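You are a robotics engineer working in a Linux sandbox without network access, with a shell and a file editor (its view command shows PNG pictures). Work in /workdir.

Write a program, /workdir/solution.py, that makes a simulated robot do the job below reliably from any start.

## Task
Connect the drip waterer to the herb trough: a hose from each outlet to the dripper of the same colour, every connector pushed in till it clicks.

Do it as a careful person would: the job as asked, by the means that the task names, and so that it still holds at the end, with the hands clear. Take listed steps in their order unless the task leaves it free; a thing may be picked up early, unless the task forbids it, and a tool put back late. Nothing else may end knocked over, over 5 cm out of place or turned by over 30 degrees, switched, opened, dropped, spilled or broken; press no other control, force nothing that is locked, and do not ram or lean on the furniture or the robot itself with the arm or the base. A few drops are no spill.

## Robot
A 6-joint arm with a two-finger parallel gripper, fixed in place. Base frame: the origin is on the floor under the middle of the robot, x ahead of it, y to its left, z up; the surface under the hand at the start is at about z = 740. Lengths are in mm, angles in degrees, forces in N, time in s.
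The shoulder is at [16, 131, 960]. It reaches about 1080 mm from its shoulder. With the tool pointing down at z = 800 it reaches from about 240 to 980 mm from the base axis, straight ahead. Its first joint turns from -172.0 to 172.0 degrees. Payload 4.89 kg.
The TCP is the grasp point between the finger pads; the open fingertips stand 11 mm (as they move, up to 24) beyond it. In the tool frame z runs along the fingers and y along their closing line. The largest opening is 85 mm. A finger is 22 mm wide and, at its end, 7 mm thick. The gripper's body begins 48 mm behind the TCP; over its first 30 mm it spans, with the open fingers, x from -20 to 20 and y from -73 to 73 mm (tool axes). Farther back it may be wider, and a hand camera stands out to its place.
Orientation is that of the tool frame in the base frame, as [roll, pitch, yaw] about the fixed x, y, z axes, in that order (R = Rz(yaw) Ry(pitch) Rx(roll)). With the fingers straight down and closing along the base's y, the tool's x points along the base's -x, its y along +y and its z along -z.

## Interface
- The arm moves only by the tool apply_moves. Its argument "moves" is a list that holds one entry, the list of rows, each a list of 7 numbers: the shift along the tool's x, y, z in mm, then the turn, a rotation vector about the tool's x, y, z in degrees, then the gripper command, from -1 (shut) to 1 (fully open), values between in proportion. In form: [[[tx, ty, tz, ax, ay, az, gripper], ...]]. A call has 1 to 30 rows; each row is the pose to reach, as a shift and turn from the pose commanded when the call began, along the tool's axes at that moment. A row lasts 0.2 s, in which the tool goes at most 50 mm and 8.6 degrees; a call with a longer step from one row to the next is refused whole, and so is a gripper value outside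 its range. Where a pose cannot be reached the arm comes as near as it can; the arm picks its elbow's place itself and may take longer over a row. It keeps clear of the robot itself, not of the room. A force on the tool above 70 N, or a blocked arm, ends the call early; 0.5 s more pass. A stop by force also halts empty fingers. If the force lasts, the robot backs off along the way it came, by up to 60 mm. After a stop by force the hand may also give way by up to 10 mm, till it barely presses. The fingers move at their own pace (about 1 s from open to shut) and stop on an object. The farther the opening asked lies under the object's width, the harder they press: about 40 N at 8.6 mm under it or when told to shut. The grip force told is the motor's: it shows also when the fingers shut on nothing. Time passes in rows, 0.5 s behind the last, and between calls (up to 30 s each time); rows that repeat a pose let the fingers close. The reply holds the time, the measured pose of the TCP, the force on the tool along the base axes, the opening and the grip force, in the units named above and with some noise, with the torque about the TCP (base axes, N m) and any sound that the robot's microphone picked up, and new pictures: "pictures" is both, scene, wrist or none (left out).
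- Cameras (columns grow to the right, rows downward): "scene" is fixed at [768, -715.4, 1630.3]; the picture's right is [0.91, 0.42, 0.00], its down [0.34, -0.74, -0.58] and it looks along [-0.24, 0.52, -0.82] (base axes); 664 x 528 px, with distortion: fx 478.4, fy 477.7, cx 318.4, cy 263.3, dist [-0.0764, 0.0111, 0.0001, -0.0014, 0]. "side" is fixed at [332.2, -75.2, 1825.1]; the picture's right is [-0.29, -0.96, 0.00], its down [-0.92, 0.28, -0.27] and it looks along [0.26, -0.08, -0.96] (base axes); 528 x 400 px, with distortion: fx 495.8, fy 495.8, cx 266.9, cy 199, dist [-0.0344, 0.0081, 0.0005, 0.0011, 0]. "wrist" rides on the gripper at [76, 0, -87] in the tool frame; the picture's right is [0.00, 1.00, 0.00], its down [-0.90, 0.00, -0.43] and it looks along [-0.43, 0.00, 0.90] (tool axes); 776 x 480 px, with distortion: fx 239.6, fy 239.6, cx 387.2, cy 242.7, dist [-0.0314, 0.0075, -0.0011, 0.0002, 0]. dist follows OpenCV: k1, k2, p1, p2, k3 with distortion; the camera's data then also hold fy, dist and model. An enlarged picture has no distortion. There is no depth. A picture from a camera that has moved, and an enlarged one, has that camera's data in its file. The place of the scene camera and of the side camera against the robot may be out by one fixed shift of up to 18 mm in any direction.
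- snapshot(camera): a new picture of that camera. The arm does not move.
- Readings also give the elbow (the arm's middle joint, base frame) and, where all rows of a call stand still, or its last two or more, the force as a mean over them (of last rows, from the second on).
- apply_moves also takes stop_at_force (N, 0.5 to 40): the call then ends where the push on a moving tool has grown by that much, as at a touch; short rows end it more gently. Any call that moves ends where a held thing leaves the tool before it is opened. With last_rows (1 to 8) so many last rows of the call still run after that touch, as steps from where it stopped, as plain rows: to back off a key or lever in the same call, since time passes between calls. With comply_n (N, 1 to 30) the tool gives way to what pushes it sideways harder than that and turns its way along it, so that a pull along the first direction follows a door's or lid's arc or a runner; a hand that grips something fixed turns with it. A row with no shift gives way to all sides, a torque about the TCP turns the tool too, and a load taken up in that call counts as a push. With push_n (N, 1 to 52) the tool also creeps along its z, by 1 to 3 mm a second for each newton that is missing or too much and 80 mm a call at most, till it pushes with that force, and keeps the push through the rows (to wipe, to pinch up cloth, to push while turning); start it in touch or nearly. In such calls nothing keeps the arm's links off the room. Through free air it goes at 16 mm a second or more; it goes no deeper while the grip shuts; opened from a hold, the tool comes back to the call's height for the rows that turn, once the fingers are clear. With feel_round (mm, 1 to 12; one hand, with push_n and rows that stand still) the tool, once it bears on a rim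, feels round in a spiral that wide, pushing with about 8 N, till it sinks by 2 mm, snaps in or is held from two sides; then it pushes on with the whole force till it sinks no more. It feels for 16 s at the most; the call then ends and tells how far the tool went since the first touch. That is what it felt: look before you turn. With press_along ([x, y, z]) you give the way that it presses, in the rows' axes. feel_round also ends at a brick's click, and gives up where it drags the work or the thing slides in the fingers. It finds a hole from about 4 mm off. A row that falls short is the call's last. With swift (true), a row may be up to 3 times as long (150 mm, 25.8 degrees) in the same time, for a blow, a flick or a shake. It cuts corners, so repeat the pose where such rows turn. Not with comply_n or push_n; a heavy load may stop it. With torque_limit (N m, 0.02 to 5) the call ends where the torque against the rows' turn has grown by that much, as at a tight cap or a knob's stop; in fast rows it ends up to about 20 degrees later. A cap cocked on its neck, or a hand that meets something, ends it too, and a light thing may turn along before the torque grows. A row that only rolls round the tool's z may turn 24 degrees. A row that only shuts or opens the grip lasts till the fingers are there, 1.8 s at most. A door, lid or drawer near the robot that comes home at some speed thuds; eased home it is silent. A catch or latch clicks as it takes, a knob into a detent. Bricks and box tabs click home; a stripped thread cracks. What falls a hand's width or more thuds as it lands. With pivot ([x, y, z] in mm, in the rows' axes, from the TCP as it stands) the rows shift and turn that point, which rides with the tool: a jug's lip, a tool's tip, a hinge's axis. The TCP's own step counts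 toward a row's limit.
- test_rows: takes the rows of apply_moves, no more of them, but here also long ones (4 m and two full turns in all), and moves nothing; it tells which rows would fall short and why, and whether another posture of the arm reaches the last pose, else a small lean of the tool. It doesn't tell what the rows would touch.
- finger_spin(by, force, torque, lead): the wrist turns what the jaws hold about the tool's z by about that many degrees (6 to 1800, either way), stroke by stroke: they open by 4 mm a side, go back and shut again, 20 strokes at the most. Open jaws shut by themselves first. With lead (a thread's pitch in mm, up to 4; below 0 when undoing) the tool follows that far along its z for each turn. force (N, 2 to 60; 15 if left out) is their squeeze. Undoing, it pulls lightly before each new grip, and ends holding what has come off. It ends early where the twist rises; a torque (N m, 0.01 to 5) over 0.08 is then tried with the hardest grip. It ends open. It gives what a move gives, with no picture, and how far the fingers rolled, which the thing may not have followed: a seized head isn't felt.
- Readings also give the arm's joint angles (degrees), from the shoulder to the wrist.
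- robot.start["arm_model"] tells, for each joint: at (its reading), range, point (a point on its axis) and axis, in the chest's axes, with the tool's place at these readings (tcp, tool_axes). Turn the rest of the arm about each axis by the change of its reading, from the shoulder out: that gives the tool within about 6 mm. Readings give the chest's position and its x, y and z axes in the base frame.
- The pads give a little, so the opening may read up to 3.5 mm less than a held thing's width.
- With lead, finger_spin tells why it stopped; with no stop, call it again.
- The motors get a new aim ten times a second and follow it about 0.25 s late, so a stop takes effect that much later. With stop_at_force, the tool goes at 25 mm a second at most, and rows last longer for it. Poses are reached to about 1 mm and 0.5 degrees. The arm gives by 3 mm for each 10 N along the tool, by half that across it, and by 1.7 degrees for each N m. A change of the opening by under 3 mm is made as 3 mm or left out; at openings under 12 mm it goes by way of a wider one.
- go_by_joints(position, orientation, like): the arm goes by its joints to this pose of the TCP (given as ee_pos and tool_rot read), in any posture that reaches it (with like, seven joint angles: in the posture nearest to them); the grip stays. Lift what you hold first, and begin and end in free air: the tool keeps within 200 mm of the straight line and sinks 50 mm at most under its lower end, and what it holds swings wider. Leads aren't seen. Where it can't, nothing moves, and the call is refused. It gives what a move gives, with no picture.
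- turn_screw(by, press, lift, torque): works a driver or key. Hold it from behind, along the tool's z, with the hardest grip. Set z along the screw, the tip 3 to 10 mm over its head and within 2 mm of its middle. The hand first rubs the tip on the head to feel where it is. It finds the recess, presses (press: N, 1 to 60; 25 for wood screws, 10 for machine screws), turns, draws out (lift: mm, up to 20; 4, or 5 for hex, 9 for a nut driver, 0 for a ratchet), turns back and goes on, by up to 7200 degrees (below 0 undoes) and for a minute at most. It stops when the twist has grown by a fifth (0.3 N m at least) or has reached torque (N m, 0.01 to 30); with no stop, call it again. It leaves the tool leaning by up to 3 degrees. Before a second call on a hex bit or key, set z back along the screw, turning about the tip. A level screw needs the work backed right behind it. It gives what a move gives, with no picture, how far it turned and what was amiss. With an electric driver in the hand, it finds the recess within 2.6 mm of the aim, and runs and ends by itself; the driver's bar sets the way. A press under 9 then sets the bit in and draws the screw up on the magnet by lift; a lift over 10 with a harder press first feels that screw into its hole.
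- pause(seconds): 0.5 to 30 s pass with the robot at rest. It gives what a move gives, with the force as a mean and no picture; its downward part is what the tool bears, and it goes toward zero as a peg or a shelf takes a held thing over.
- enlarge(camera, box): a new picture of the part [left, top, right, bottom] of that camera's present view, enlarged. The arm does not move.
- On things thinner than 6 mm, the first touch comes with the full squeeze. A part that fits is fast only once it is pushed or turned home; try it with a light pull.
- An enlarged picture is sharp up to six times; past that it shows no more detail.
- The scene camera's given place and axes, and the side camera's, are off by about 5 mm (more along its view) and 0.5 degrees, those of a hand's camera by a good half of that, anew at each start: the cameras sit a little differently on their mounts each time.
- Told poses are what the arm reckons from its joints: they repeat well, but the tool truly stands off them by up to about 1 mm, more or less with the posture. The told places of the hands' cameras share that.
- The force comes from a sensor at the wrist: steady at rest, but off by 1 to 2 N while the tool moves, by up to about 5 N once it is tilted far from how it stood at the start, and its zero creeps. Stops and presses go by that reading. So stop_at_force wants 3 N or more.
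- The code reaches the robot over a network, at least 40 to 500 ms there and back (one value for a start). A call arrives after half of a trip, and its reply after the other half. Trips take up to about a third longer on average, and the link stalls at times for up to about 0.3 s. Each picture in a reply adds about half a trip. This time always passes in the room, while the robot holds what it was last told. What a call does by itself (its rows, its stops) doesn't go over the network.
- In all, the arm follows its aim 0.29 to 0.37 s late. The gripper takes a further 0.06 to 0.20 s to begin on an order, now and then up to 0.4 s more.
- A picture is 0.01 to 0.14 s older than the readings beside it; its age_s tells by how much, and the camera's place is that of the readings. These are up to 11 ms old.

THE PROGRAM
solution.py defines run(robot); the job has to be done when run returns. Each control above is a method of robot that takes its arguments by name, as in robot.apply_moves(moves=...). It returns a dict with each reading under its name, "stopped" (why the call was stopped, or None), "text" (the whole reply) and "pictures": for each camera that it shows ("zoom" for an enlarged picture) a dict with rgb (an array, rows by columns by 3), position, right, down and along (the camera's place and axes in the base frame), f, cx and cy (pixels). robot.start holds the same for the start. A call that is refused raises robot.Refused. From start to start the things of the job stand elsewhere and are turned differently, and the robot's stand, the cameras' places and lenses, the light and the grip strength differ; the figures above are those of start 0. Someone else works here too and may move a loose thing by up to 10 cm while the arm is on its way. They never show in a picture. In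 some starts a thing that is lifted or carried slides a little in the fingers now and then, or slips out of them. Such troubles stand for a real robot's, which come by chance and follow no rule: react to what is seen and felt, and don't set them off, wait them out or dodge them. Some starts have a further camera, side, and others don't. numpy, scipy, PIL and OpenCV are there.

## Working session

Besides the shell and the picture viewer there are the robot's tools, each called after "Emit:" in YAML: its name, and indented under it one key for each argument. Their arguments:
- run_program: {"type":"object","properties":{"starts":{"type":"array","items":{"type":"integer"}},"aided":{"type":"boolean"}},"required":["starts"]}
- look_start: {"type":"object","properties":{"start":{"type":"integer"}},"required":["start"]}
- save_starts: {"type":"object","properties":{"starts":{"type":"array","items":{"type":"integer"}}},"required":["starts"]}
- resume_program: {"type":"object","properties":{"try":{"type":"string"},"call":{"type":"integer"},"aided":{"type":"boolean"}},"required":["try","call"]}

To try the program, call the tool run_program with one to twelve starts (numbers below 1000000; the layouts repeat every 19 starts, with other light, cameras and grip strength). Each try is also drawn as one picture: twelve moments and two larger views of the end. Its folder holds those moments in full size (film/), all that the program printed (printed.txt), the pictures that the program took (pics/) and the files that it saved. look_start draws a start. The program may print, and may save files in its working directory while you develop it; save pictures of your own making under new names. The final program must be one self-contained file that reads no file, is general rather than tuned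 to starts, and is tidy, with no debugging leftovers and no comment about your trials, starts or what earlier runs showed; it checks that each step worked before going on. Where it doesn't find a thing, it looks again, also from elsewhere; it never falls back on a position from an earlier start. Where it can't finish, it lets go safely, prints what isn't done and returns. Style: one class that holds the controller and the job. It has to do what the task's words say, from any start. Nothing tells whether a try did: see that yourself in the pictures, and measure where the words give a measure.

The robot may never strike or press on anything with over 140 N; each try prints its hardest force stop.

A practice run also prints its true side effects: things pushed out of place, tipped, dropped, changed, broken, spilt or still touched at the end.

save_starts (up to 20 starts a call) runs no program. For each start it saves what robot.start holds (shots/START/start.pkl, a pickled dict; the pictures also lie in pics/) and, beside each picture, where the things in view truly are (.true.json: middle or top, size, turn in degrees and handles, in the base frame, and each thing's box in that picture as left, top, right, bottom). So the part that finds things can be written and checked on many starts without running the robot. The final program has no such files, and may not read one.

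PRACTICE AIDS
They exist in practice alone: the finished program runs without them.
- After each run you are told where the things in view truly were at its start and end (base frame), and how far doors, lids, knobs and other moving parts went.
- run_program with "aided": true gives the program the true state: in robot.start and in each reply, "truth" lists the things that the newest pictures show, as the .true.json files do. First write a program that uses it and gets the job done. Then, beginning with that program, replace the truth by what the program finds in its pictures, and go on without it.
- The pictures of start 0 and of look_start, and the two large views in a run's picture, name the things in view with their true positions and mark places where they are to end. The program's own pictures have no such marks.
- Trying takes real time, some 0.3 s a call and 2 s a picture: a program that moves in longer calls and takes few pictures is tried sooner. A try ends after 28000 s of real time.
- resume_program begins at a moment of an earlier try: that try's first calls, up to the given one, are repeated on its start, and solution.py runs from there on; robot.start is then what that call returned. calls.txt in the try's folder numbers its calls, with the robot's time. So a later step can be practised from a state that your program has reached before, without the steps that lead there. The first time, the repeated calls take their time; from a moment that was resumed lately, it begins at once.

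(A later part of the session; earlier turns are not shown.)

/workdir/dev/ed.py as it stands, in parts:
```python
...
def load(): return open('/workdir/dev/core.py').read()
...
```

```bash
cd /workdir; cat dev/hooks.py dev/lay.py dev/mk.sh dev/lg.sh dev/off.py dev/ed.py dev/t9.py; nproc; free -g
```

```text
# ======================= development only
import pickle, time, traceback
np.set_printoptions(precision=1, suppress=True, linewidth=250, legacy='1.25')
Z = UP
CAP = 4
LOG = open('log.txt', 'w')
def say(*a): print(*a, file=LOG, flush=True)
class Spy:
    def __init__(s, robot): s.r = robot; s.start = robot.start; s.Refused = robot.Refused; s.n = 0; s.truth = None; s.loud = False; s.meta = open('meta.pkl', 'wb'); s.fmax = 0
    def __getattr__(s, name):
        def call(**kw):
            rep = getattr(s.r, name)(**kw); s.n += 1
            if rep.get('truth'): s.truth = rep['truth']
            if name == 'apply_moves':
                extra = [l for l in rep['text'].split('\n') if l.split(':')[0] not in ('time','ee_pos','tool_rot','ft_force','torque','width','finger_force','joint angles','elbow','chest position','chest axes',"joints allow a turn about the tool's z of",'mean force')]
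                say(f'{"   " if extra or s.loud else "  ."}#{s.n} t{rep["time"]} p', np.array(rep['ee_pos']), 'F', rep.get('mean force', rep['ft_force']), 'w', rep['width'], 'q', np.round(rep['joint angles']).astype(int), extra or '')
            for c in rep.get('pictures', {}).values():
                c['id'] = s.n; d = {k: v for k, v in c.items() if k != 'rgb'}; d['truth'] = rep.get('truth'); pickle.dump(d, s.meta); s.meta.flush()
            return rep
        return call
def dump(job, name, **kw):
    d = {k: v for k, v in vars(job).items() if k not in ('robot', 'reply', 'balls', 'bo', 'hd')}; d['lens'] = {k: v for k, v in d['lens'].items() if k != 'picture'}; d['lens']['rgb'] = np.zeros(d['lens']['rgb'].shape[:2] + (0,))
    d['reply'] = {k: v for k, v in job.reply.items() if k != 'pictures'}
    pickle.dump((d, kw), open(f'{job.robot.n:04d}_{name}.pkl', 'wb'))
def ids(views): return [v['id'] for v in views]
class Dev(HoseJob):
    def __init__(s, robot):
        super().__init__(Spy(robot)); W, u, v = layout(robot)
        s.bo = lambda P: np.stack([(P-W)@u, (P-W)@v, P[..., 2]], -1).round().astype(int); s.hd = lambda a: int(round(np.degrees(np.arctan2(a@v, a@u))))
    def say(s, *a): say(f'#{s.robot.n} t{s.reply["time"]:.0f}', *a)
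    def near(s, m):
        ts = [t for t in s.robot.truth or [] if t['name'] == 'hose connector']
        if not ts: return ''
        t = min(ts, key=lambda t: np.linalg.norm(t['centre'] - m)); return f'err {(m - t["centre"]).round()} tilt {t["tilt"]}'
    def survey(s, target, *a, **k):
        r = super().survey(target, *a, **k); dump(s, 'survey', target=target, views=[ids(x) for x in r]); s.say('survey', s.bo(target), len(r[0])); return r
    def note_spares(s, place):
        super().note_spares(place); s.say('spares', [(*s.bo(c[0]).tolist(), len(h) * 6) for c, h in s.spares])
    def find_connectors(s, *a):
        r = super().find_connectors(*a); s.say('cands', [(round(float(l), 2), round(float(m), 2)) for l, m, c in r]); return r
    def find_free_end(s, colour, row):
        try: m, a = super().find_free_end(colour, row)
        finally: h = s.hoses[colour]; s.say('trace', len(h) * 6 - 6, s.bo(h[::-1][::11][::-1]).tolist())
        s.say('B', s.bo(m), 'tilt %.0f' % angle(a, -Z), 'dir', s.hd(a), s.near(m + 1.5 * a)); return m, a
    def inspect(s):
        super().inspect(); s.say('inspect', s.filled.astype(int).tolist(), s.joined.astype(int), {int(c): (len(h) * 6, *s.bo(h[len(h) // 2]).tolist()) for c, h in s.hoses.items()}); say('  sockets', (s.sockets.mean(1)), s.mount)
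    def plan_first(s, colour):
        dump(s, 'plan1', colour=colour); r = cost, grip, seat, row, con, hose = super().plan_first(colour)
        s.say('PLAN1', s.bo(s.sockets[row, colour]), 'from', s.bo(con[0]), 'lean %.0f' % angle(grip[1][:, 2], con[1]), 'h', s.hd(seat[1][:, 2]), 'flop', s.hd(seat[1][:, 1] * np.sign(grip[1][:, 1] @ (hose[-1] - con[0]))), 'cost %.0f' % cost); return r
    def plan_second(s, colour, row, con):
        dump(s, 'plan2', colour=colour, row=row, con=con); r = cost, grip, seat = super().plan_second(colour, row, con)
        s.say('PLAN2', s.bo(s.sockets[row, colour]), 'lean %.0f' % angle(grip[1][:, 2], con[1]), 'g', s.hd(grip[1][:, 2]), 'h', s.hd(seat[1][:, 2]), 'cost %.0f' % cost); return r
    def fit_held(s, view, held):
        dump(s, 'held', held=held, pic=view['id']); (m, a), met = r = super().fit_held(view, held)
        s.say('held', m, 'lean %.1f' % np.degrees(np.arctan2(a[0], a[2])), 'dtip', m + 23 * a - held[0] - 23 * held[1], 'met %.2f' % met, s.near(s.pose[0] + s.pose[1] @ (m + 1.5 * a))); return r
    def enlarge(s, target, radius):
        v = super().enlarge(target, radius)
        if radius == 45: dump(s, 'approach', pic=v['id'], target=target)
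        return v
    def insert(s, *a):
        s.robot.loud = True; n = s.robot.n
        try: super().insert(*a); s.say('CLICK after', s.robot.n - n, 'calls')
        finally: s.robot.loud = False
    def recover(s):
        s.say('TROUBLE', traceback.format_exc().strip().split('\n')[-1].split('Trouble: ')[-1]); super().recover(); s.bad = getattr(s, 'bad', 0) + 1
        if s.bad >= CAP or s.reply['time'] > 2600: s.inspect(); raise KeyboardInterrupt
    def track_row(s, views, row):
        r = super().track_row(views, row)
        if r: s.say('ROW MOVED', row, s.bo(s.sockets[row]).tolist())
        return r
    def bareness(s, view, row, colour):
        r = super().bareness(view, row, colour); say(f'  bare #{view["id"]} {row} {colour} filled {s.filled[row, colour]} {r:.2f}'); return r
    def follow(s, poses, **k):
        r = super().follow(poses, **k)
        if not r: s.say('STOP in', '<'.join(f.name for f in traceback.extract_stack()[-2:-5:-1]), s.bo(s.pose[0]), s.force, str(s.reply['stopped'])[:50])
        return r
def run(robot):
    job = Dev(robot)
    try: job.run()
    except KeyboardInterrupt: job.say('CAPPED')
    except Exception: say('CRASH', traceback.format_exc()); raise
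    job.say('END', job.filled.sum(), job.joined.sum(), 'cpu %.0f' % time.process_time())
LAY={(527.2, 299.8): ([551.7, -242.5, 750.0], [0.9996, 0.0278, -0.0]), (447.3, -433.4): ([418.4, -404.3, 750.0], [0.6897, -0.7241, 0.0]), (421.3, -451.1): ([324.1, -651.6, 750.0], [0.6613, -0.7501, 0.0]), (265.2, -373.0): ([471.4, -328.9, 750.0], [0.7286, -0.6849, 0.0]), (557.9, -57.5): ([687.1, 194.6, 750.0], [0.742, 0.6704, -0.0]), (528.7, -356.4): ([324.7, -601.0, 750.0], [0.6781, -0.735, 0.0]), (543.8, 298.5): ([539.2, -40.8, 750.0], [0.999, 0.0437, -0.0]), (585.0, -60.9): ([396.1, 55.6, 750.0], [1.0, 0.004, -0.0]), (557.0, -46.0): ([551.4, 344.1, 750.0], [0.6718, 0.7407, -0.0]), (401.7, -320.5): ([291.2, -553.7, 750.0], [0.6456, -0.7636, 0.0]), (527.4, 189.0): ([528.6, -164.7, 750.0], [0.9997, 0.0225, -0.0]), (346.2, -258.9): ([703.0, -139.3, 750.0], [0.9994, -0.0358, 0.0]), (557.9, 55.0): ([564.5, 96.2, 750.0], [0.9998, 0.0199, -0.0]), (481.0, -105.3): ([686.5, -237.0, 750.0], [0.997, 0.0768, -0.0]), (400.0, 219.6): ([577.9, 276.1, 750.0], [0.7018, 0.7124, -0.0]), (440.6, -213.0): ([603.9, -194.5, 750.0], [0.9983, -0.0583, 0.0]), (520.5, -194.4): ([500.3, -347.7, 750.0], [0.7495, -0.6621, 0.0]), (55.0, -467.3): ([218.8, -552.2, 750.0], [0.6656, -0.7463, 0.0]), (501.8, 298.1): ([549.3, 109.4, 750.0], [0.9988, 0.049, -0.0])}
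def layout(robot):
    k=min(LAY,key=lambda k:np.hypot(k[0]-robot.start['ee_pos'][0],k[1]-robot.start['ee_pos'][1])); W,u=map(np.array,LAY[k]); return W,u,np.cross(Z,u)
cd /workdir; cat dev/core.py dev/hooks.py dev/lay.py > solution.py; python3 -c "import ast;ast.parse(open('solution.py').read())"
# lg.sh run [from] [to]
grep -v '^ ' $1/log.txt | grep -v ' survey \| cands ' | sed -n "${2:-1},${3:-999}p" | cut -c1-${W:-210}
exec(open('/workdir/dev/core.py').read())
import pickle,time,glob,sys
np.set_printoptions(precision=1, suppress=True, linewidth=220); Z=UP
L=pickle.load(open('/workdir/dev/layouts.pkl','rb'))
def board(run):
    W,u,v=L[int(run.rstrip('/').split('start')[-1])%19]
    return W,u,v,(lambda P:np.stack([(P-W)@u,(P-W)@v,P[...,2]],-1)),(lambda a:np.stack([a@u,a@v,a[...,2]],-1))
def load(run,name):
    d,kw=pickle.load(open(glob.glob(f'{run}/*{name}*.pkl')[0],'rb')); j=HoseJob.__new__(HoseJob); vars(j).update(d); j.balls=hand_balls(); return j,kw
_M={}
def meta(run):
    if run not in _M:
        _M[run]={}; f=open(run+'/meta.pkl','rb')
        try:
            while 1: d=pickle.load(f); _M[run][d['id']]=d
        except EOFError: pass
    return _M[run]
def pic(run,j,i):
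    d=dict(meta(run)[i]); d['rgb']=cv2.imread(sorted((p for p in glob.glob(f'{run}/pics/*.png') if '/000_' not in p),key=lambda p:int(p.split('/')[-1].split('_')[0]))[list(meta(run)).index(i)])[...,::-1].copy(); return j.prepare(j.view_of(d,j.mount))
def draw(view,conns=(),hoses=(),looks=False):
    im=(view['looks'][...,::-1][...,[0,2,1]]*255).astype(np.uint8).copy() if looks else view['rgb'][...,::-1].copy()
    for m,a in conns:
        for p,q in outline(view,m,a,FAR_EDGES): cv2.line(im,tuple(np.int32(np.clip(p,-2000,3000)*16)),tuple(np.int32(np.clip(q,-2000,3000)*16)),(255,0,255),1,cv2.LINE_AA,4)
    for k,h in enumerate(hoses):
        for p in project(view,h): cv2.circle(im,tuple(np.int32(np.clip(p,-99,3000))),1,[(0,255,255),(255,255,0),(0,0,255),(0,255,0),(255,128,255),(255,255,255)][k%6],-1)
    return im
def show(ims,cols=3,width=1500):
    w=width//cols; h=int(w*.62); out=[]
    for im in ims:
        s=min(w/im.shape[1],h/im.shape[0]); r=cv2.resize(im,None,fx=s,fy=s,interpolation=cv2.INTER_AREA); o=np.zeros((h,w,3),np.uint8); o[:r.shape[0],:r.shape[1]]=r[:h,:w]; out.append(o)
    while len(out)%cols: out.append(out[0]*0)
    cv2.imwrite('/tmp/m.png',np.vstack([np.hstack(out[i:i+cols]) for i in range(0,len(out),cols)]))
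def crop(view,conns,half=32,size=300,looks=False,lines=True):
    m=conns[0][0]; q=project(view,m); k=size/(2*half*view['f']/np.linalg.norm(m-view['position']))
    M=np.array([[k,0,size/2-k*q[0]],[0,k,size/2-k*q[1]]])
    src=(view['looks'][...,[2,0,1]]*255).astype(np.uint8) if looks else view['rgb'][...,::-1].copy()
    im=cv2.warpAffine(src,M,(size,size),flags=cv2.INTER_CUBIC)
    for n,(m,a) in enumerate(conns if lines else []):
        for p,r in outline(view,m,a,FAR_EDGES)*k+M[:,2]: cv2.line(im,tuple(np.int32(p*16)),tuple(np.int32(r*16)),[(255,0,255),(0,255,0),(255,255,0)][n%3],1,cv2.LINE_AA,4)
    return im
import re
def sub(s, old, new):
    assert s.count(old) == 1, (s.count(old), old[:60]); return s.replace(old, new)
def method(s, name, new):
    m = re.search(r'    def ' + name + r'\(.*?(?=\n\n    (?:def |# ---|@)|\n\n\ndef )', s, re.S); assert m, name
    return s[:m.start()] + new.strip('\n') + s[m.end():]
def load(): return open('/workdir/dev/core.py').read()
def save(s):
    compile(s, 'core', 'exec'); open('/workdir/dev/core.py', 'w').write(s)
exec(open('/workdir/dev/off.py').read())
def mk(s):
    W,u,v=L[s]; d=pickle.load(open(f'/workdir/shots/{s}/start.pkl','rb')); R=type('R',(),{'start':d}); j=HoseJob(R)
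    P=lambda a,b,z:W*[1,1,0]+a*u+b*v+z*Z
    j.sockets=np.array([[P(0,b,836) for b in (-40,40,-80,80,0)],[P(161,b,837) for b in (-140,-70,0,70,140)]]); j.top=836.
    for a,b in ((404,364),(324,284),(244,204),(-221,-261),(-311,-351)):
        for p,q in ((a,b),(b,a)):
            h=np.array([P(x,p,755) for x in range(-6,170,6)]+[P(175+20*np.sin(t),(p+q)/2+(p-q)/2*np.cos(t),755) for t in np.linspace(0,np.pi,10)]+[P(x,q,755) for x in range(168,-7,-6)])
            j.spares.append(((P(-26,p,758),-u),h))
    return j,W,u,v,P
def cr(j,held,goal,hoses,tether,hang):
    up,ov=j.plan_carry(held,goal,hoses,tether,hang); sh=np.linspace(0,1,30)[:,None]; bad=sum((~j.reaches(*w(sh))).sum() for w in (up,ov)); p,t=up(1)
    return f' z{(p+t@held[0])[2]:.0f}'+('' if (t@held[1])[2]<-.999 else '*')+(f' BAD{bad}' if bad else '')
if __name__=='__main__':
  for s in map(int,sys.argv[1:]):
    j,W,u,v,P=mk(s); hd=lambda a:int(round(np.degrees(np.arctan2(a@v,a@u)))); out=f'L{s:2d} '; t=time.time()
    for c in j.order():
        cost,grip,seat,row,con,hose=j.plan_first(c)
        if not np.isfinite(cost): out+=' NONE'; break
        f=seat[1][:,1]*np.sign(grip[1][:,1]@(hose[-1]-con[0])); S=j.sockets[row,c]
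        out+=f'| {"byprg"[c]} {"OD"[row]} v{(con[0]-W)@v:.0f} l{angle(grip[1][:,2],con[1]):.0f} h{hd(seat[1][:,2])} f{hd(f)} c{cost:.0f}'
        H=across(seat[1][:,2],Z); held=((con[0]-grip[0])@grip[1],con[1]@grip[1]); j.aim=grip; hv=holding_pose(held,H,S+20*Z); out+=cr(j,held,hv,list(j.hoses.values()),None,held[0]+(66*f+12*H-175*Z)@hv[1])
        j.spares=[x for x in j.spares if np.linalg.norm(x[0][0]-con[0])>1 and np.linalg.norm(x[0][0]-hose[-1])>25]; j.filled[row,c]=True
        B=(S+64*f+12*across(seat[1][:,2],Z))*[1,1,0]+774*Z; ax=unit(-Z-.36*f); t_=np.linspace(0,1,68)[:,None]; a,b=S+32*Z,B-20*ax
        j.hoses[c]=(1-t_)**3*a+3*t_*(1-t_)**2*(a+200*Z+20*f)+3*t_**2*(1-t_)*(b-300*ax)+t_**3*b
        cost,grip,seat=j.plan_second(c,1-row,(B,ax)); out+=f' > l{angle(grip[1][:,2],ax):.0f} g{hd(grip[1][:,2])} h{hd(seat[1][:,2])} c{cost:.0f}'
        held=((B-grip[0])@grip[1],ax@grip[1]); j.aim=grip; out+=cr(j,held,holding_pose(held,across(seat[1][:,2],Z),j.sockets[1-row,c]+20*Z),[h for k,h in j.hoses.items() if k!=c],S+32*Z,None)
        j.filled[:,c]=True; a,b=j.sockets[:,c]+32*Z; r=np.linspace(0,np.pi,68)[:,None]; j.hoses[c]=a+(b-a)*(1-np.cos(r))/2+146*np.sin(r)*Z
    print(out,'%.0fs'%(time.time()-t),flush=True)
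2
               total        used        free      shared  buff/cache   available
Mem:               3           0           3           0           0           3
Swap:              0           0           0
```

```bash
cd /workdir; W=190 sh dev/lg.sh runs/012_start22 | grep -v spares; echo; W=190 sh dev/lg.sh runs/012_start28| grep -v spares
```

```text
#65 t114 STOP in travel<look_from<survey [-511 -361 1085] [-0.2  0.   0. ] None
#70 t118 STOP in travel<look_from<survey [-510 -384 1094] [-0.8  0.6  0. ] None
#75 t123 STOP in travel<look_from<survey [-510 -384 1094] [-0.5  0.7  0.3] None
#78 t124 PLAN1 [ -46 -299  838] from [ 11  64 758] lean 35 h -102 flop 168 cost 54
#88 t170 held [-3.7 -0.6 24.3] lean 35.5 dtip [ 0.5 -1.7 -0.4] met 0.95 err [-0. -0.  2.] tilt 90
#95 t188 held [-5.4  0.1 24.2] lean 36.0 dtip [-1.5  0.9 -0.1] met 0.86 err [0. 0. 1.] tilt 0
#105 t205 CLICK after 11 calls
#156 t297 trace 402 [[-46, -299, 876], [-72, -319, 930], [-122, -344, 965], [-179, -358, 975], [-167, -342, 917], [-139, -332, 858], [-121, -321, 796]]
#156 t297 B [-116 -319  774] tilt 16 dir 25 err [0. 0. 2.] tilt 16
#156 t297 PLAN2 [ -99 -111  836] lean 35 g -20 h -87 cost 17
#166 t333 held [ 1.4 -0.4 21.7] lean 34.9 dtip [-0.1 -0.6  0.6] met 0.73 err [ 0. -0.  1.] tilt 16
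#171 t351 held [ 1.  -0.2 21.9] lean 34.4 dtip [-0.5  0.3  0.3] met 0.77 err [-1.  0.  1.] tilt 1
#180 t367 CLICK after 10 calls
#211 t423 inspect [[0, 0, 0, 1, 0], [0, 0, 0, 1, 0]] [0 0 0 1 0] {3: (408, -93, -214, 1033)}
#211 t423 PLAN1 [ -90 -352  838] from [-287 -292  757] lean 35 h -42 flop -132 cost 29
#221 t461 held [-3.  -0.6 24.2] lean 36.1 dtip [ 0.9 -0.4 -1.1] met 1.00 err [-0. -0.  1.] tilt 90
#222 t472 STOP in carry<plug<plug_first_end [-296 -285  977] [ 0.7 -1.7 -0.2] stopped in row 24: the force on the tool changed b
#222 t472 TROUBLE a connector was lost or stopped on its way
#223 t479 STOP in carry<recover<recover [-273 -303 1032] [0.7 4.7 0.2] stopped in row 23: the force on the tool changed b
#228 t510 STOP in go<recover<recover [-272 -304  775] [0.2 4.7 1.9] stopped in row 11: the force on the tool changed b
#259 t570 inspect [[0, 0, 0, 1, 0], [0, 0, 0, 1, 0]] [0 0 0 1 0] {3: (408, -94, -214, 1034)}
#286 t620 STOP in travel<look_from<survey [-448 -313 1101] [ 0.4 -1.5  0.2] None
#309 t649 PLAN1 [ -90 -353  838] from [-285 -295  759] lean 40 h -42 flop -132 cost 25
#319 t688 held [-2.  -0.4 25. ] lean 40.7 dtip [0.3 0.4 0.1] met 0.91 err [-0. -0.  1.] tilt 87
#320 t700 STOP in carry<plug<plug_first_end [-292 -290  999] [ 0.6 -2.5 -0.4] stopped in row 25: the force on the tool changed b
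#320 t700 TROUBLE a connector was lost or stopped on its way
#321 t708 STOP in carry<recover<recover [-264 -305 1060] [ 0.4  3.6 -0.4] stopped in row 25: the force on the tool changed b
#326 t741 STOP in go<recover<recover [-265 -304  778] [0.7 3.8 2. ] stopped in row 23: the force on the tool changed b
#357 t797 inspect [[0, 0, 0, 1, 0], [0, 0, 0, 1, 0]] [0 0 0 1 0] {3: (408, -94, -215, 1033)}
#404 t879 STOP in travel<look_from<survey [-481 -304 1116] [ 0.3 -1.3  0.2] None
#407 t880 PLAN1 [ -90 -352  838] from [-280 -296  759] lean 40 h -42 flop -132 cost 24
#417 t920 held [-1.5 -0.1 23.7] lean 40.3 dtip [ 0.6 -0.2 -0.7] met 0.91 err [-0.  0.  2.] tilt 84
#424 t946 held [-3.3 -0.1 23.5] lean 40.4 dtip [-1.8  0.1 -0.1] met 0.91 err [-1.  1.  1.] tilt 0
#434 t964 CLICK after 11 calls
#485 t1054 trace 402 [[-90, -353, 876], [-82, -390, 926], [-77, -448, 956], [-84, -505, 966], [-99, -486, 908], [-103, -452, 852], [-112, -425, 793]]
#485 t1054 B [-114 -416  774] tilt 23 dir 103 err [-0.  1.  1.] tilt 23
#485 t1054 PLAN2 [-150 -173  836] lean 35 g 31 h -42 cost 14
#495 t1088 held [ 0.3  0.1 22.5] lean 35.8 dtip [ 1.   0.4 -0.3] met 0.77 err [-1. -0.  1.] tilt 23
#500 t1107 held [-0.4 -0.2 23.1] lean 35.8 dtip [-0.7 -0.2  0.6] met 0.68 err [-0.  0.  1.] tilt 0
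#509 t1123 CLICK after 10 calls
#540 t1179 inspect [[0, 1, 0, 1, 0], [0, 1, 0, 1, 0]] [0 1 0 1 0] {1: (408, -131, -268, 1030), 3: (408, -94, -215, 1033)}
#540 t1179 PLAN1 [-175 -203  836] from [-361 -370  758] lean 35 h -27 flop -117 cost 31
#548 t1215 STOP in go<take<plug [-342 -381  778] [1.  4.3 0.6] stopped in row 15: the force on the tool changed b
#548 t1215 TROUBLE the fingers met something beside a connector
#579 t1276 inspect [[0, 1, 0, 1, 0], [0, 1, 0, 1, 0]] [0 1 0 1 0] {1: (408, -131, -268, 1029), 3: (408, -96, -214, 1033)}
#630 t1368 PLAN1 [-175 -203  836] from [-361 -369  758] lean 35 h -27 flop -117 cost 51
#640 t1404 held [-2.6 -0.6 24.7] lean 36.0 dtip [ 0.8 -0.6 -0.3] met 1.00 err [-0. -0.  2.] tilt 90
#641 t1414 STOP in carry<plug<plug_first_end [-372 -363  977] [ 0.7 -1.5 -0.1] stopped in row 24: the force on the tool changed b
#641 t1414 TROUBLE a connector was lost or stopped on its way
#642 t1422 STOP in carry<recover<recover [-345 -380 1031] [0.7 4.9 0.4] stopped in row 23: the force on the tool changed b
#647 t1452 STOP in go<recover<recover [-345 -380  775] [0.6 4.6 1.1] stopped in row 12: the force on the tool changed b
#679 t1515 inspect [[0, 1, 0, 1, 0], [0, 1, 0, 1, 0]] [0 1 0 1 0] {1: (408, -132, -269, 1028), 3: (408, -96, -215, 1033)}
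#679 t1515 CAPPED
#679 t1515 END 4 2 cpu 222

#75 t112 STOP in travel<look_from<survey [-115 -107 1085] [-0.1 -1.1 -0.1] None
#78 t113 PLAN1 [208 -21 838] from [ 27 299 758] lean 35 h -57 flop -147 cost 92
#88 t149 held [-3.3  0.5 23.3] lean 35.6 dtip [ 0.6  1.6 -0.8] met 0.95 err [0. 0. 2.] tilt 90
#95 t166 held [-4.6 -0.  23.1] lean 36.8 dtip [-0.9 -0.5 -0.5] met 0.91 err [0. 0. 1.] tilt 0
#106 t182 CLICK after 12 calls
#156 t261 trace 402 [[208, -22, 875], [205, -56, 929], [191, -112, 959], [166, -165, 966], [158, -142, 908], [164, -107, 852], [161, -79, 793]]
#156 t261 B [161 -71 773] tilt 23 dir 92 err [-0.  1.  1.] tilt 23
#156 t261 PLAN2 [ 50  93 836] lean 35 g -6 h -72 cost 11
#166 t294 held [-2.2  0.6 23.5] lean 36.0 dtip [ 1.1  0.9 -0.7] met 0.91 err [0. 2. 1.] tilt 23
#171 t310 held [-3.   0.  24.3] lean 36.2 dtip [-0.7 -0.5  0.7] met 0.86 err [0. 1. 2.] tilt 1
#180 t323 CLICK after 10 calls
#197 t354 STOP in travel<look_from<survey [ -17 -118 1114] [ 0.7 -1.4 -0.8] None
#202 t357 STOP in travel<look_from<survey [ -17 -117 1115] [-0.4 -1.7 -0.8] None
#210 t364 inspect [[0, 0, 0, 1, 0], [0, 0, 0, 1, 0]] [0 0 0 1 0] {3: (408, 114, 10, 1031)}
#210 t364 PLAN1 [206 -91 838] from [  15 -166  758] lean 50 h -12 flop -102 cost 38
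#220 t397 held [ 1.4  0.7 24.5] lean 50.0 dtip [ 0.4  1.1 -0.4] met 1.00 err [0. 1. 2.] tilt 90
#221 t407 STOP in carry<plug<plug_first_end [   1 -165  970] [-0.8 -1.7 -1.2] None
#221 t407 TROUBLE a connector was lost or stopped on its way
#227 t427 STOP in go<recover<recover [  30 -167  776] [1.8 0.6 3.2] stopped in row 11: the force on the tool changed b
#244 t458 STOP in travel<look_from<survey [ -18 -228 1139] [-0.1 -3.1 -1.1] None
#257 t474 inspect [[0, 0, 0, 1, 0], [0, 0, 0, 1, 0]] [0 0 0 1 0] {3: (408, 114, 10, 1031)}
#294 t531 STOP in travel<look_from<survey [ -40 -298 1105] [ 0.2 -0.6 -0.4] None
#307 t545 PLAN1 [206 -91 838] from [  13 -165  759] lean 40 h 3 flop -87 cost 33
#316 t583 held [-1.8  0.3 25.2] lean 40.7 dtip [ 0.7  0.2 -0.4] met 0.91 err [-1.  0.  2.] tilt 87
#317 t594 STOP in carry<plug<plug_first_end [  -2 -167  986] [-0.4 -1.7 -1. ] None
#317 t594 TROUBLE a connector was lost or stopped on its way
#323 t613 STOP in go<recover<recover [  29 -165  778] [2.1 1.5 3.1] stopped in row 10: the force on the tool changed b
#352 t656 inspect [[0, 0, 0, 1, 0], [0, 0, 0, 1, 0]] [0 0 0 1 0] {3: (408, 114, 9, 1031)}
#384 t711 STOP in travel<look_from<survey [ -45 -326 1108] [ 0.7 -0.4 -0.2] None
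#394 t723 STOP in travel<look_from<survey [-115  -91 1092] [ 0.1 -1.1  0.3] None
#399 t726 STOP in travel<look_from<survey [-115  -91 1092] [ 0.2 -1.3  0.2] None
#402 t727 PLAN1 [206 -91 838] from [  11 -164  759] lean 35 h 3 flop -87 cost 29
#411 t760 held [-2.   0.7 23.8] lean 36.1 dtip [ 0.9  1.  -0.8] met 0.77 err [1. 0. 2.] tilt 84
#412 t773 STOP in carry<plug<plug_first_end [  46 -147  999] [-0.1 -1.8 -1.5] stopped in row 27: the force on the tool changed b
#412 t773 TROUBLE a connector was lost or stopped on its way
#413 t780 STOP in carry<recover<recover [  73 -145 1058] [1.8 1.  2.2] None
#418 t812 STOP in go<recover<recover [  72 -145  781] [1.9 1.  2.5] stopped in row 21: the force on the tool changed b
#429 t834 STOP in travel<look_from<survey [ -17 -107 1147] [ 0.7 -1.8 -1. ] None
#448 t860 inspect [[0, 0, 0, 1, 0], [0, 0, 0, 1, 0]] [0 0 0 1 0] {3: (408, 114, 9, 1031)}
#490 t928 STOP in travel<look_from<survey [ -75 -298 1095] [ 1.7 -0.6 -0.5] None
#495 t931 STOP in travel<look_from<survey [ -75 -298 1095] [ 1.5 -0.4  0. ] None
#498 t932 PLAN1 [206 -91 838] from [  58 -145  760] lean 45 h 3 flop -87 cost 28
#508 t974 held [ 0.4  0.2 23.1] lean 45.3 dtip [ 0.3  0.4 -0.6] met 0.73 err [0. 0. 3.] tilt 82
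#509 t986 STOP in carry<plug<plug_first_end [  54 -143  996] [ 0.5 -2.2 -1.4] stopped in row 24: the force on the tool changed b
#509 t986 TROUBLE a connector was lost or stopped on its way
#515 t1006 STOP in go<recover<recover [  71 -144  779] [2.4 0.9 2.7] stopped in row 10: the force on the tool changed b
#532 t1038 STOP in travel<look_from<survey [ -88   19 1173] [ 0.3 -1.4 -0.4] None
#537 t1042 STOP in travel<look_from<survey [ -33 -107 1180] [ 1.  -1.3 -0.8] None
#545 t1050 inspect [[0, 0, 0, 1, 0], [0, 0, 0, 1, 0]] [0 0 0 1 0] {3: (408, 114, 9, 1031)}
#545 t1050 CAPPED
#545 t1050 END 2 1 cpu 190
```

```bash
cd /workdir; grep -n '#22[012] \|#54[78] ' runs/012_start22/log.txt | cut -c1-600; echo; grep -n '#22[01] \|#317 \|#412 \|#7[45] ' runs/012_start28/log.txt | cut -c1-700; ls runs/012_start28 | head -20; ls runs/012_start28/film; sed -n 218,224p runs/012_start28/calls.txt | cut -c1-400
```

```text
209:  .#220 t461.2 p [ 313.5 -482.2  774.7] F [0.48, 4.36, 0.51] w 14.0 q [-68  53   0  72  72 110 -15] 
210:#221 t461 held [-3.  -0.6 24.2] lean 36.1 dtip [ 0.9 -0.4 -1.1] met 1.00 err [-0. -0.  1.] tilt 90
211:   #222 t472.4 p [ 291.8 -461.4  977.3] F [0.7, -1.7, -0.2] w 13.6 q [-87  -2   0 126 142  73 -41] ["stopped in row 24: the force on the tool changed by as much as was asked; the commanded pose now lies on the row's line, as far along as the tool got"]
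212:#222 t472 STOP in carry<plug<plug_first_end [-296 -285  977] [ 0.7 -1.7 -0.2] stopped in row 24: the force on the tool changed b
213:#222 t472 TROUBLE a connector was lost or stopped on its way
573:   #548 t1214.8 p [ 240.  -555.3  778. ] F [1.0, 4.3, 0.6] w 30.4 q [-74  55   0  68  74 119 -23] ["stopped in row 15: the force on the tool changed by as much as was asked; the commanded pose now lies on the row's line, as far along as the tool got"]
574:#548 t1215 STOP in go<take<plug [-342 -381  778] [1.  4.3 0.6] stopped in row 15: the force on the tool changed b
575:#548 t1215 TROUBLE the fingers met something beside a connector

53:  .#74 t109.8 p [ 355.8 -616.6 1089.2] F [0.56, 0.51, 1.71] w 85.2 q [-62  30   0  68  92 133  51] 
54:   #75 t112.0 p [  62.1 -537.9 1084.7] F [-0.1, -1.1, -0.1] w 85.2 q [-109   -8    0  117  135   80    5] ["out of reach, approached as far as the arm can: row 7 (row 7: the arm would meet the robot's body; short by 3.0 mm and 1.0 degrees)"]
55:#75 t112 STOP in travel<look_from<survey [-115 -107 1085] [-0.1 -1.1 -0.1] None
209:#220 t397 held [ 1.4  0.7 24.5] lean 50.0 dtip [ 0.4  1.1 -0.4] met 1.00 err [0. 1. 2.] tilt 90
210:   #221 t407.3 p [  96.8 -662.9  970.3] F [-0.8, -1.7, -1.2] w 13.9 q [-109   18    0  108  147   60  -54] ["out of reach, approached as far as the arm can: row 22 (row 22: the arm would meet the robot's body; short by 9.0 mm and 5.0 degrees)"]
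211:#221 t407 STOP in carry<plug<plug_first_end [   1 -165  970] [-0.8 -1.7 -1.2] None
212:#221 t407 TROUBLE a connector was lost or stopped on its way
311:   #317 t593.5 p [  93.  -662.1  986.1] F [-0.4, -1.7, -1.0] w 13.9 q [-110   17    0  105  138   60  -58] ["out of reach, approached as far as the arm can: row 23 (row 23: the arm would meet the robot's body; short by 4.0 mm and 2.0 degrees)"]
312:#317 t594 STOP in carry<plug<plug_first_end [  -2 -167  986] [-0.4 -1.7 -1. ] None
313:#317 t594 TROUBLE a connector was lost or stopped on its way
412:   #412 t773.4 p [ 139.8 -684.1  998.6] F [-0.1, -1.8, -1.5] w 13.9 q [-105   19    0  102  140   59  -54] ["stopped in row 27: the force on the tool changed by as much as was asked; the commanded pose now lies on the row's line, as far along as the tool got"]
413:#412 t773 STOP in carry<plug<plug_first_end [  46 -147  999] [-0.1 -1.8 -1.5] stopped in row 27: the force on the tool changed b
414:#412 t773 TROUBLE a connector was lost or stopped on its way
0004_survey.pkl
0053_survey.pkl
0078_plan1.pkl
0078_survey.pkl
0085_approach.pkl
0088_held.pkl
0095_held.pkl
0131_survey.pkl
0156_plan2.pkl
0156_survey.pkl
0163_approach.pkl
0166_held.pkl
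0171_held.pkl
0210_plan1.pkl
0210_survey.pkl
0217_approach.pkl
0220_held.pkl
0257_survey.pkl
0282_survey.pkl
0307_plan1.pkl
00_0s.png
01_35s.png
02_70s.png
03_130s.png
04_186s.png
05_261s.png
06_324s.png
07_455s.png
08_632s.png
09_787s.png
10_921s.png
11_1050s.png
218 395.2 s apply_moves
219 397.1 s apply_moves
220 397.2 s enlarge
221 407.3 s apply_moves
222 414.0 s apply_moves
223 415.3 s apply_moves
224 422.1 s apply_moves
```

```bash
cd /workdir; for s in 19 32; do W=170 sh dev/lg.sh runs/012_start$s | grep -v 'spares\|held\|trace'; echo; done
```

```text
#78 t126 PLAN1 [-321 -509  838] from [-239 -150  758] lean 35 h -105 flop 165 cost 51
#105 t199 CLICK after 11 calls
#156 t286 B [-390 -530  775] tilt 19 dir 30 err [ 1. -1.  2.] tilt 17
#156 t286 PLAN2 [-360 -318  836] lean 40 g -27 h -90 cost 22
#180 t349 CLICK after 10 calls
#210 t397 inspect [[0, 1, 0, 0, 0], [0, 1, 0, 0, 0]] [0 1 0 0 0] {1: (408, -364, -420, 1033)}
#210 t397 PLAN1 [-370 -560  838] from [-562 -485  757] lean 40 h -45 flop -135 cost 35
#237 t477 CLICK after 11 calls
#287 t564 B [-403 -621  773] tilt 20 dir 93 err [ 0. -1.  1.] tilt 21
#287 t564 PLAN2 [-416 -376  836] lean 35 g 4 h -45 cost 12
#311 t627 CLICK after 10 calls
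#341 t678 inspect [[0, 1, 0, 1, 0], [0, 1, 0, 1, 0]] [0 1 0 1 0] {1: (408, -364, -420, 1032), 3: (408, -408, -475, 1026)}
#341 t678 PLAN1 [-444 -405  836] from [-623 -551  760] lean 45 h -45 flop -135 cost 36
#366 t754 CLICK after 10 calls
#416 t833 B [-477 -472  774] tilt 18 dir 89 err [ 1. -0.  1.] tilt 18
#416 t833 PLAN2 [-273 -459  838] lean 35 g -19 h -75 cost 48
#443 t910 CLICK after 11 calls
#473 t960 inspect [[0, 1, 0, 1, 1], [0, 1, 0, 1, 1]] [0 1 0 1 1] {1: (408, -358, -406, 1016), 3: (414, -410, -474, 1029), 4: (408, -307, -315, 944)}
#473 t960 PLAN1 [-333 -290  836] from [-211 -122  758] lean 35 h -60 flop 30 cost 26
#499 t1041 CLICK after 10 calls
#549 t1121 B [-263 -276  774] tilt 19 dir 157 err [ 0. -1.  1.] tilt 19
#549 t1121 PLAN2 [-224 -408  838] lean 35 g -96 h -105 cost 13
#575 t1190 CLICK after 11 calls
#606 t1244 inspect [[1, 1, 0, 1, 1], [1, 1, 0, 1, 1]] [1 1 0 1 1] {0: (408, -283, -361, 1042), 1: (408, -357, -407, 1017), 3: (408, -410, -475, 1028), 4: (408, -304, -317
#606 t1244 PLAN1 [-175 -358  838] from [-156  -63  758] lean 35 h -60 flop 30 cost 35
#613 t1274 TROUBLE a connector is no longer where it was seen
#644 t1334 inspect [[1, 1, 0, 1, 1], [1, 1, 0, 1, 1]] [1 1 0 1 1] {0: (408, -283, -361, 1042), 1: (408, -357, -407, 1016), 3: (414, -410, -476, 1028), 4: (408, -304, -318
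#669 t1373 PLAN1 [-175 -358  838] from [-146  -56  757] lean 35 h -60 flop 30 cost 58
#696 t1454 CLICK after 11 calls
#746 t1533 B [-109 -339  773] tilt 24 dir 153 err [-0. -1.  2.] tilt 24
#746 t1533 PLAN2 [-389 -347  836] lean 35 g -137 h -45 cost 21
#772 t1612 CLICK after 10 calls
#802 t1660 inspect [[1, 1, 1, 1, 1], [1, 1, 1, 1, 1]] [1 1 1 1 1] {0: (414, -286, -360, 1044), 1: (414, -322, -402, 1014), 2: (408, -290, -430, 992), 3: (414, -408, -474,
#802 t1660 END 10 5 cpu 227

#78 t111 PLAN1 [229 274 838] from [-130  357  757] lean 35 h -19 flop -109 cost 62
#106 t182 CLICK after 12 calls
#156 t256 B [247 201 774] tilt 15 dir 98 err [1. 1. 2.] tilt 15
#156 t256 PLAN2 [ 38 234 836] lean 30 g 66 h -4 cost 24
#181 t323 CLICK after 11 calls
#211 t369 inspect [[0, 0, 0, 1, 0], [0, 0, 0, 1, 0]] [0 0 0 1 0] {3: (408, 140, 234, 1033)}
#211 t369 PLAN1 [279 225 838] from [204  33 758] lean 65 h 41 flop -49 cost 56
#247 t455 CLICK after 20 calls
#297 t527 B [339 192 774] tilt 18 dir 174 err [0. 0. 2.] tilt 19
#297 t527 PLAN2 [ 95 179 836] lean 45 g 88 h 26 cost 24
#322 t588 CLICK after 11 calls
#353 t639 inspect [[0, 1, 0, 1, 0], [0, 1, 0, 1, 0]] [0 1 0 1 0] {1: (408, 191, 198, 1030), 3: (408, 141, 233, 1034)}
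#353 t639 PLAN1 [124 151 836] from [269 -29 758] lean 75 h 41 flop -49 cost 57
#360 t668 STOP in go<take<plug [279 -22 787] [-0.7 -1.5 -1.2] stopped in row 16: the force on the tool changed b
#360 t668 TROUBLE the fingers met something beside a connector
#389 t706 inspect [[0, 1, 0, 1, 0], [0, 1, 0, 1, 0]] [0 1 0 1 0] {1: (408, 190, 198, 1030), 3: (408, 141, 233, 1033)}
#439 t772 PLAN1 [124 151 836] from [280 -38 758] lean 75 h 41 flop -49 cost 73
#464 t837 CLICK after 11 calls
#514 t916 B [189 107 774] tilt 19 dir 75 err [0. 0. 1.] tilt 19
#514 t916 PLAN2 [178 322 838] lean 35 g -159 h -4 cost 23
#545 t997 CLICK after 15 calls
#575 t1043 inspect [[1, 1, 0, 1, 0], [1, 1, 0, 1, 0]] [1 1 0 1 0] {0: (408, 98, 259, 1025), 1: (402, 151, 321, 959), 3: (408, 106, 361, 970)}
#575 t1043 PLAN1 [  9 263 836] from [-158  385  759] lean 35 h 41 flop 131 cost 28
#601 t1118 CLICK after 11 calls
#651 t1191 B [-18 329 774] tilt 18 dir -97 err [0. 2. 2.] tilt 18
#651 t1191 PLAN2 [128 371 838] lean 35 g 10 h -19 cost 26
#679 t1261 CLICK after 12 calls
#683 t1273 STOP in go<let_go<plug [ 81 386 965] [-0.1 -4.1 -0.9] stopped in row 13: the force on the tool changed b
#685 t1277 STOP in go<let_go<plug [ 71 389 940] [ 0.7 -3.1 -0.3] stopped in row 7: the force on the tool changed by
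#687 t1284 STOP in go<let_go<plug [ 36 344 915] [ 2.7 -3.2  0.5] stopped in row 21: the force on the tool changed b
#689 t1289 STOP in go<let_go<plug [ 36 367 890] [ 3.3 -5.   0.6] stopped in row 11: the force on the tool changed b
#718 t1333 inspect [[1, 1, 0, 1, 1], [1, 1, 0, 1, 1]] [1 1 0 1 1] {0: (408, 103, 259, 1026), 1: (402, 153, 319, 962), 3: (408, 67, 359, 880), 4: (408, 92, 300, 1040)}
#718 t1333 PLAN1 [ 77 420 838] from [-216  440  758] lean 35 h 41 flop 131 cost 35
#725 t1365 TROUBLE a connector is no longer where it was seen
#728 t1372 STOP in go<let_go<recover [-137  518  850] [-2.4 -2.  -1.3] None
#754 t1401 inspect [[1, 1, 0, 1, 1], [1, 1, 0, 1, 1]] [1 1 0 1 1] {0: (408, 101, 260, 1026), 1: (408, 156, 321, 958), 3: (408, 68, 359, 880), 4: (408, 92, 299, 1040)}
#779 t1438 PLAN1 [ 77 420 838] from [-223  447  758] lean 35 h 41 flop 131 cost 55
#807 t1517 CLICK after 12 calls
#858 t1593 B [ 46 484 774] tilt 18 dir -89 err [0. 1. 1.] tilt 20
#858 t1593 PLAN2 [ 66 207 836] lean 35 g -10 h 56 cost 15
#887 t1674 CLICK after 13 calls
#917 t1719 inspect [[1, 1, 1, 1, 1], [1, 1, 1, 1, 1]] [1 1 1 1 0] {0: (408, 61, 285, 976), 1: (408, 146, 322, 953), 2: (414, 140, 305, 1002), 3: (408, 71, 361, 880), 4: (
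#917 t1719 END 10 4 cpu 266
```

```bash
cd /workdir; grep -h "out of reach" runs/0{08,09,10,11,12}_start*/log.txt | sed 's/.* q \(\[[^]]*\]\).*row [0-9]*: \(.*\)/\1 \2/' | cut -c1-150 | sort | awk 'NR%1==0' | head -120; python3 - <<'E'
import pickle,glob
for s in range(19):
    d=pickle.load(open(f'/workdir/shots/{s}/start.pkl','rb')); print(s,d['chest position'],d['arm_model']['point'][0],d['ee_pos'])
E
```

```text
[  87  -10    0  118  127  121 -148] the arm would meet the robot's body; short by 23.0 mm and 2.0 degrees)"]
[ 1 81  0  2 31 93 -2] joint 3 at its end (1 is at the shoulder); short by 4.0 mm and 0.0 degrees)']
[ 57  63   0   4  25  89 -13] joint 3 at its end (1 is at the shoulder); short by 10.0 mm and 8.0 degrees)']
[-106  -14    0  102   36   74  -38] the arm would meet the robot's body; short by 4.0 mm and 1.0 degrees)"]
[-106  -15    0  108   48   98    4] the arm would meet the robot's body; short by 28.0 mm and 8.0 degrees)"]
[-106  -15    0  122  132   54  -87] the arm would meet the robot's body; short by 20.0 mm and 7.0 degrees)"]
[-107  -11    0  121  143   82    7] the arm would meet the robot's body; short by 12.0 mm and 4.0 degrees)"]
[-107  -11    0  121  143   83    7] the arm would meet the robot's body; short by 29.0 mm and 7.0 degrees)"]
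[-107  -13    0  103   97   62  -17] the arm would meet the robot's body; short by 15.0 mm and 6.0 degrees)"]
[-108   18    0   70   71   59  -25] the arm would meet the robot's body; short by 11.0 mm and 3.0 degrees)"]
[-108   19    0   71   86   52    9] the arm would meet the robot's body; short by 12.0 mm and 9.0 degrees)"]
[-108  -24    0  113   53   72   11] the arm would meet the robot's body; short by 5.0 mm and 2.0 degrees)"]
[-108  -25    0  115   58   53   -3] the arm would meet the robot's body; short by 30.0 mm and 7.0 degrees)"]
[-108  -25    0  115   58   53   -3] the arm would meet the robot's body; short by 8.0 mm and 6.0 degrees)"]
[-109   -8    0  117  135   80    5] the arm would meet the robot's body; short by 3.0 mm and 1.0 degrees)"]
[-109   18    0  108  147   60  -54] the arm would meet the robot's body; short by 9.0 mm and 5.0 degrees)"]
[-109   22    0   69   68   59   65] the arm would meet the robot's body; short by 18.0 mm and 7.0 degrees)"]
[-109   22    0   69   68   59   66] the arm would meet the robot's body; short by 12.0 mm and 3.0 degrees)"]
[-109   23    0   82  120   55  -19] the arm would meet the robot's body; short by 9.0 mm and 1.0 degrees)"]
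[-109  -27    0  117   47   88 -102] the arm would meet the robot's body; short by 5.0 mm and 3.0 degrees)"]
[-110   15    0   71   70   58   -4] the arm would meet the robot's body; short by 15.0 mm and 4.0 degrees)"]
[-110   17    0  105  138   60  -58] the arm would meet the robot's body; short by 4.0 mm and 2.0 degrees)"]
[-110   29    0  121  206   28  -32] the arm would meet the robot's body; short by 40.0 mm and 0.0 degrees)"]
[-110   29    0  121  206   28  -32] the arm would meet the robot's body; short by 40.0 mm and 0.0 degrees)"]
[-110   29    0  121  206   28  -32] the arm would meet the robot's body; short by 46.0 mm and 5.0 degrees)"]
[-110   29    0  121  206   28  -32] the arm would meet the robot's body; short by 5.0 mm and 0.0 degrees)"]
[-110  -28    0  118   38   80  -88] the arm would meet the robot's body; short by 9.0 mm and 6.0 degrees)"]
[-111   -7    0  110   66   68  -44] the arm would meet the robot's body; short by 10.0 mm and 3.0 degrees)"]
[-111   -8    0  107   63   68  -44] the arm would meet the robot's body; short by 6.0 mm and 0.0 degrees)"]
[-111   -8    0  107   98   62  -66] the arm would meet the robot's body; short by 30.0 mm and 3.0 degrees)"]
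[-111   28    0   65   83   60  -39] the arm would meet the robot's body; short by 11.0 mm and 4.0 degrees)"]
[-113   -7    0  102   88   67  -33] the arm would meet the robot's body; short by 16.0 mm and 9.0 degrees)"]
[-113   13    0   82   74   68    3] the arm would meet the robot's body; short by 11.0 mm and 5.0 degrees)"]
[-113   13    0   82   74   68    3] the arm would meet the robot's body; short by 18.0 mm and 8.0 degrees)"]
[-113   13    0   85   84   48   -8] the arm would meet the robot's body; short by 12.0 mm and 7.0 degrees)"]
[-113   34    0   51   79   75  -72] the arm would meet the robot's body; short by 9.0 mm and 3.0 degrees)"]
[-114    7    0   87   80   66   68] the arm would meet the robot's body; short by 19.0 mm and 4.0 degrees)"]
[-114    7    0   87   80   66   68] the arm would meet the robot's body; short by 5.0 mm and 4.0 degrees)"]
[-114    8    0   87   80   66   69] the arm would meet the robot's body; short by 30.0 mm and 7.0 degrees)"]
[-114    8    0   87   80   66   69] the arm would meet the robot's body; short by 34.0 mm and 8.0 degrees)"]
[-114    8    0   92   88   47  -25] the arm would meet the robot's body; short by 7.0 mm and 2.0 degrees)"]
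[-114    9    0   88   78   67   -8] the arm would meet the robot's body; short by 21.0 mm and 5.0 degrees)"]
[-114   -6    0  100   77   61   12] the arm would meet the robot's body; short by 9.0 mm and 3.0 degrees)"]
[-114   -6    0  101   78   61   12] the arm would meet the robot's body; short by 29.0 mm and 4.0 degrees)"]
[-114   38    0   44   66   79  -36] the arm would meet the robot's body; short by 16.0 mm and 7.0 degrees)"]
[-114   38    0   44   66   79  -36] the arm would meet the robot's body; short by 6.0 mm and 2.0 degrees)"]
[-115    6    0   97   97   51  -77] the arm would meet the robot's body; short by 40.0 mm and 6.0 degrees)"]
[-115    6    0   97   98   52  -77] the arm would meet the robot's body; short by 43.0 mm and 7.0 degrees)"]
[-115   -3    0   97   72   63   11] the arm would meet the robot's body; short by 32.0 mm and 8.0 degrees)"]
[-115   -3    0   97   72   64   11] the arm would meet the robot's body; short by 33.0 mm and 8.0 degrees)"]
[-115   38    0   43   73   74  106] the arm would meet the robot's body; short by 6.0 mm and 5.0 degrees)"]
[-116   41    0   39   43   52   32] the arm would meet the robot's body; short by 21.0 mm and 6.0 degrees)"]
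[-126   49    0   33   67   51   83] the arm would meet the robot's body; short by 5.0 mm and 4.0 degrees)"]
[-85  64   0   4  35 113 -32] joint 3 at its end (1 is at the shoulder); short by 3.0 mm and 4.0 degrees)']
0 [0.1, -0.1, 960.1] [60.0, 0.0, 0.0] [527.2, 299.8, 1044.8]
1 [-0.1, 0.0, 960.0] [60.0, 0.0, 0.0] [447.3, -433.4, 1076.0]
2 [-0.0, -0.1, 959.9] [60.0, 0.0, 0.0] [421.3, -451.1, 1041.7]
3 [-0.0, -0.2, 959.8] [60.0, 0.0, 0.0] [265.2, -373.0, 1052.6]
4 [-0.1, -0.1, 960.2] [60.0, 0.0, 0.0] [557.9, -57.5, 1108.3]
5 [0.1, 0.0, 960.0] [60.0, 0.0, 0.0] [528.7, -356.4, 1058.4]
6 [-0.1, 0.0, 960.1] [60.0, 0.0, 0.0] [543.8, 298.5, 1050.2]
7 [-0.0, 0.0, 960.1] [60.0, 0.0, 0.0] [585.0, -60.9, 1035.8]
8 [-0.1, -0.1, 960.0] [60.0, 0.0, 0.0] [557.0, -46.0, 1093.8]
9 [-0.0, 0.0, 960.1] [60.0, 0.0, 0.0] [401.7, -320.5, 1076.6]
10 [0.0, -0.1, 960.0] [60.0, 0.0, 0.0] [527.4, 189.0, 1026.8]
11 [0.2, -0.0, 960.1] [60.0, 0.0, 0.0] [346.2, -258.9, 1010.2]
12 [-0.0, 0.0, 960.0] [60.0, 0.0, 0.0] [557.9, 55.0, 1035.4]
13 [-0.1, -0.0, 960.1] [60.0, 0.0, 0.0] [481.0, -105.3, 1073.8]
14 [-0.1, -0.1, 959.8] [60.0, 0.0, 0.0] [400.0, 219.6, 1055.2]
15 [-0.1, 0.1, 959.9] [60.0, 0.0, 0.0] [440.6, -213.0, 1116.9]
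16 [0.0, 0.0, 959.9] [60.0, 0.0, 0.0] [520.5, -194.4, 1070.1]
17 [0.0, 0.0, 960.1] [60.0, 0.0, 0.0] [55.0, -467.3, 1101.4]
18 [-0.2, -0.1, 960.1] [60.0, 0.0, 0.0] [501.8, 298.1, 1026.3]
```

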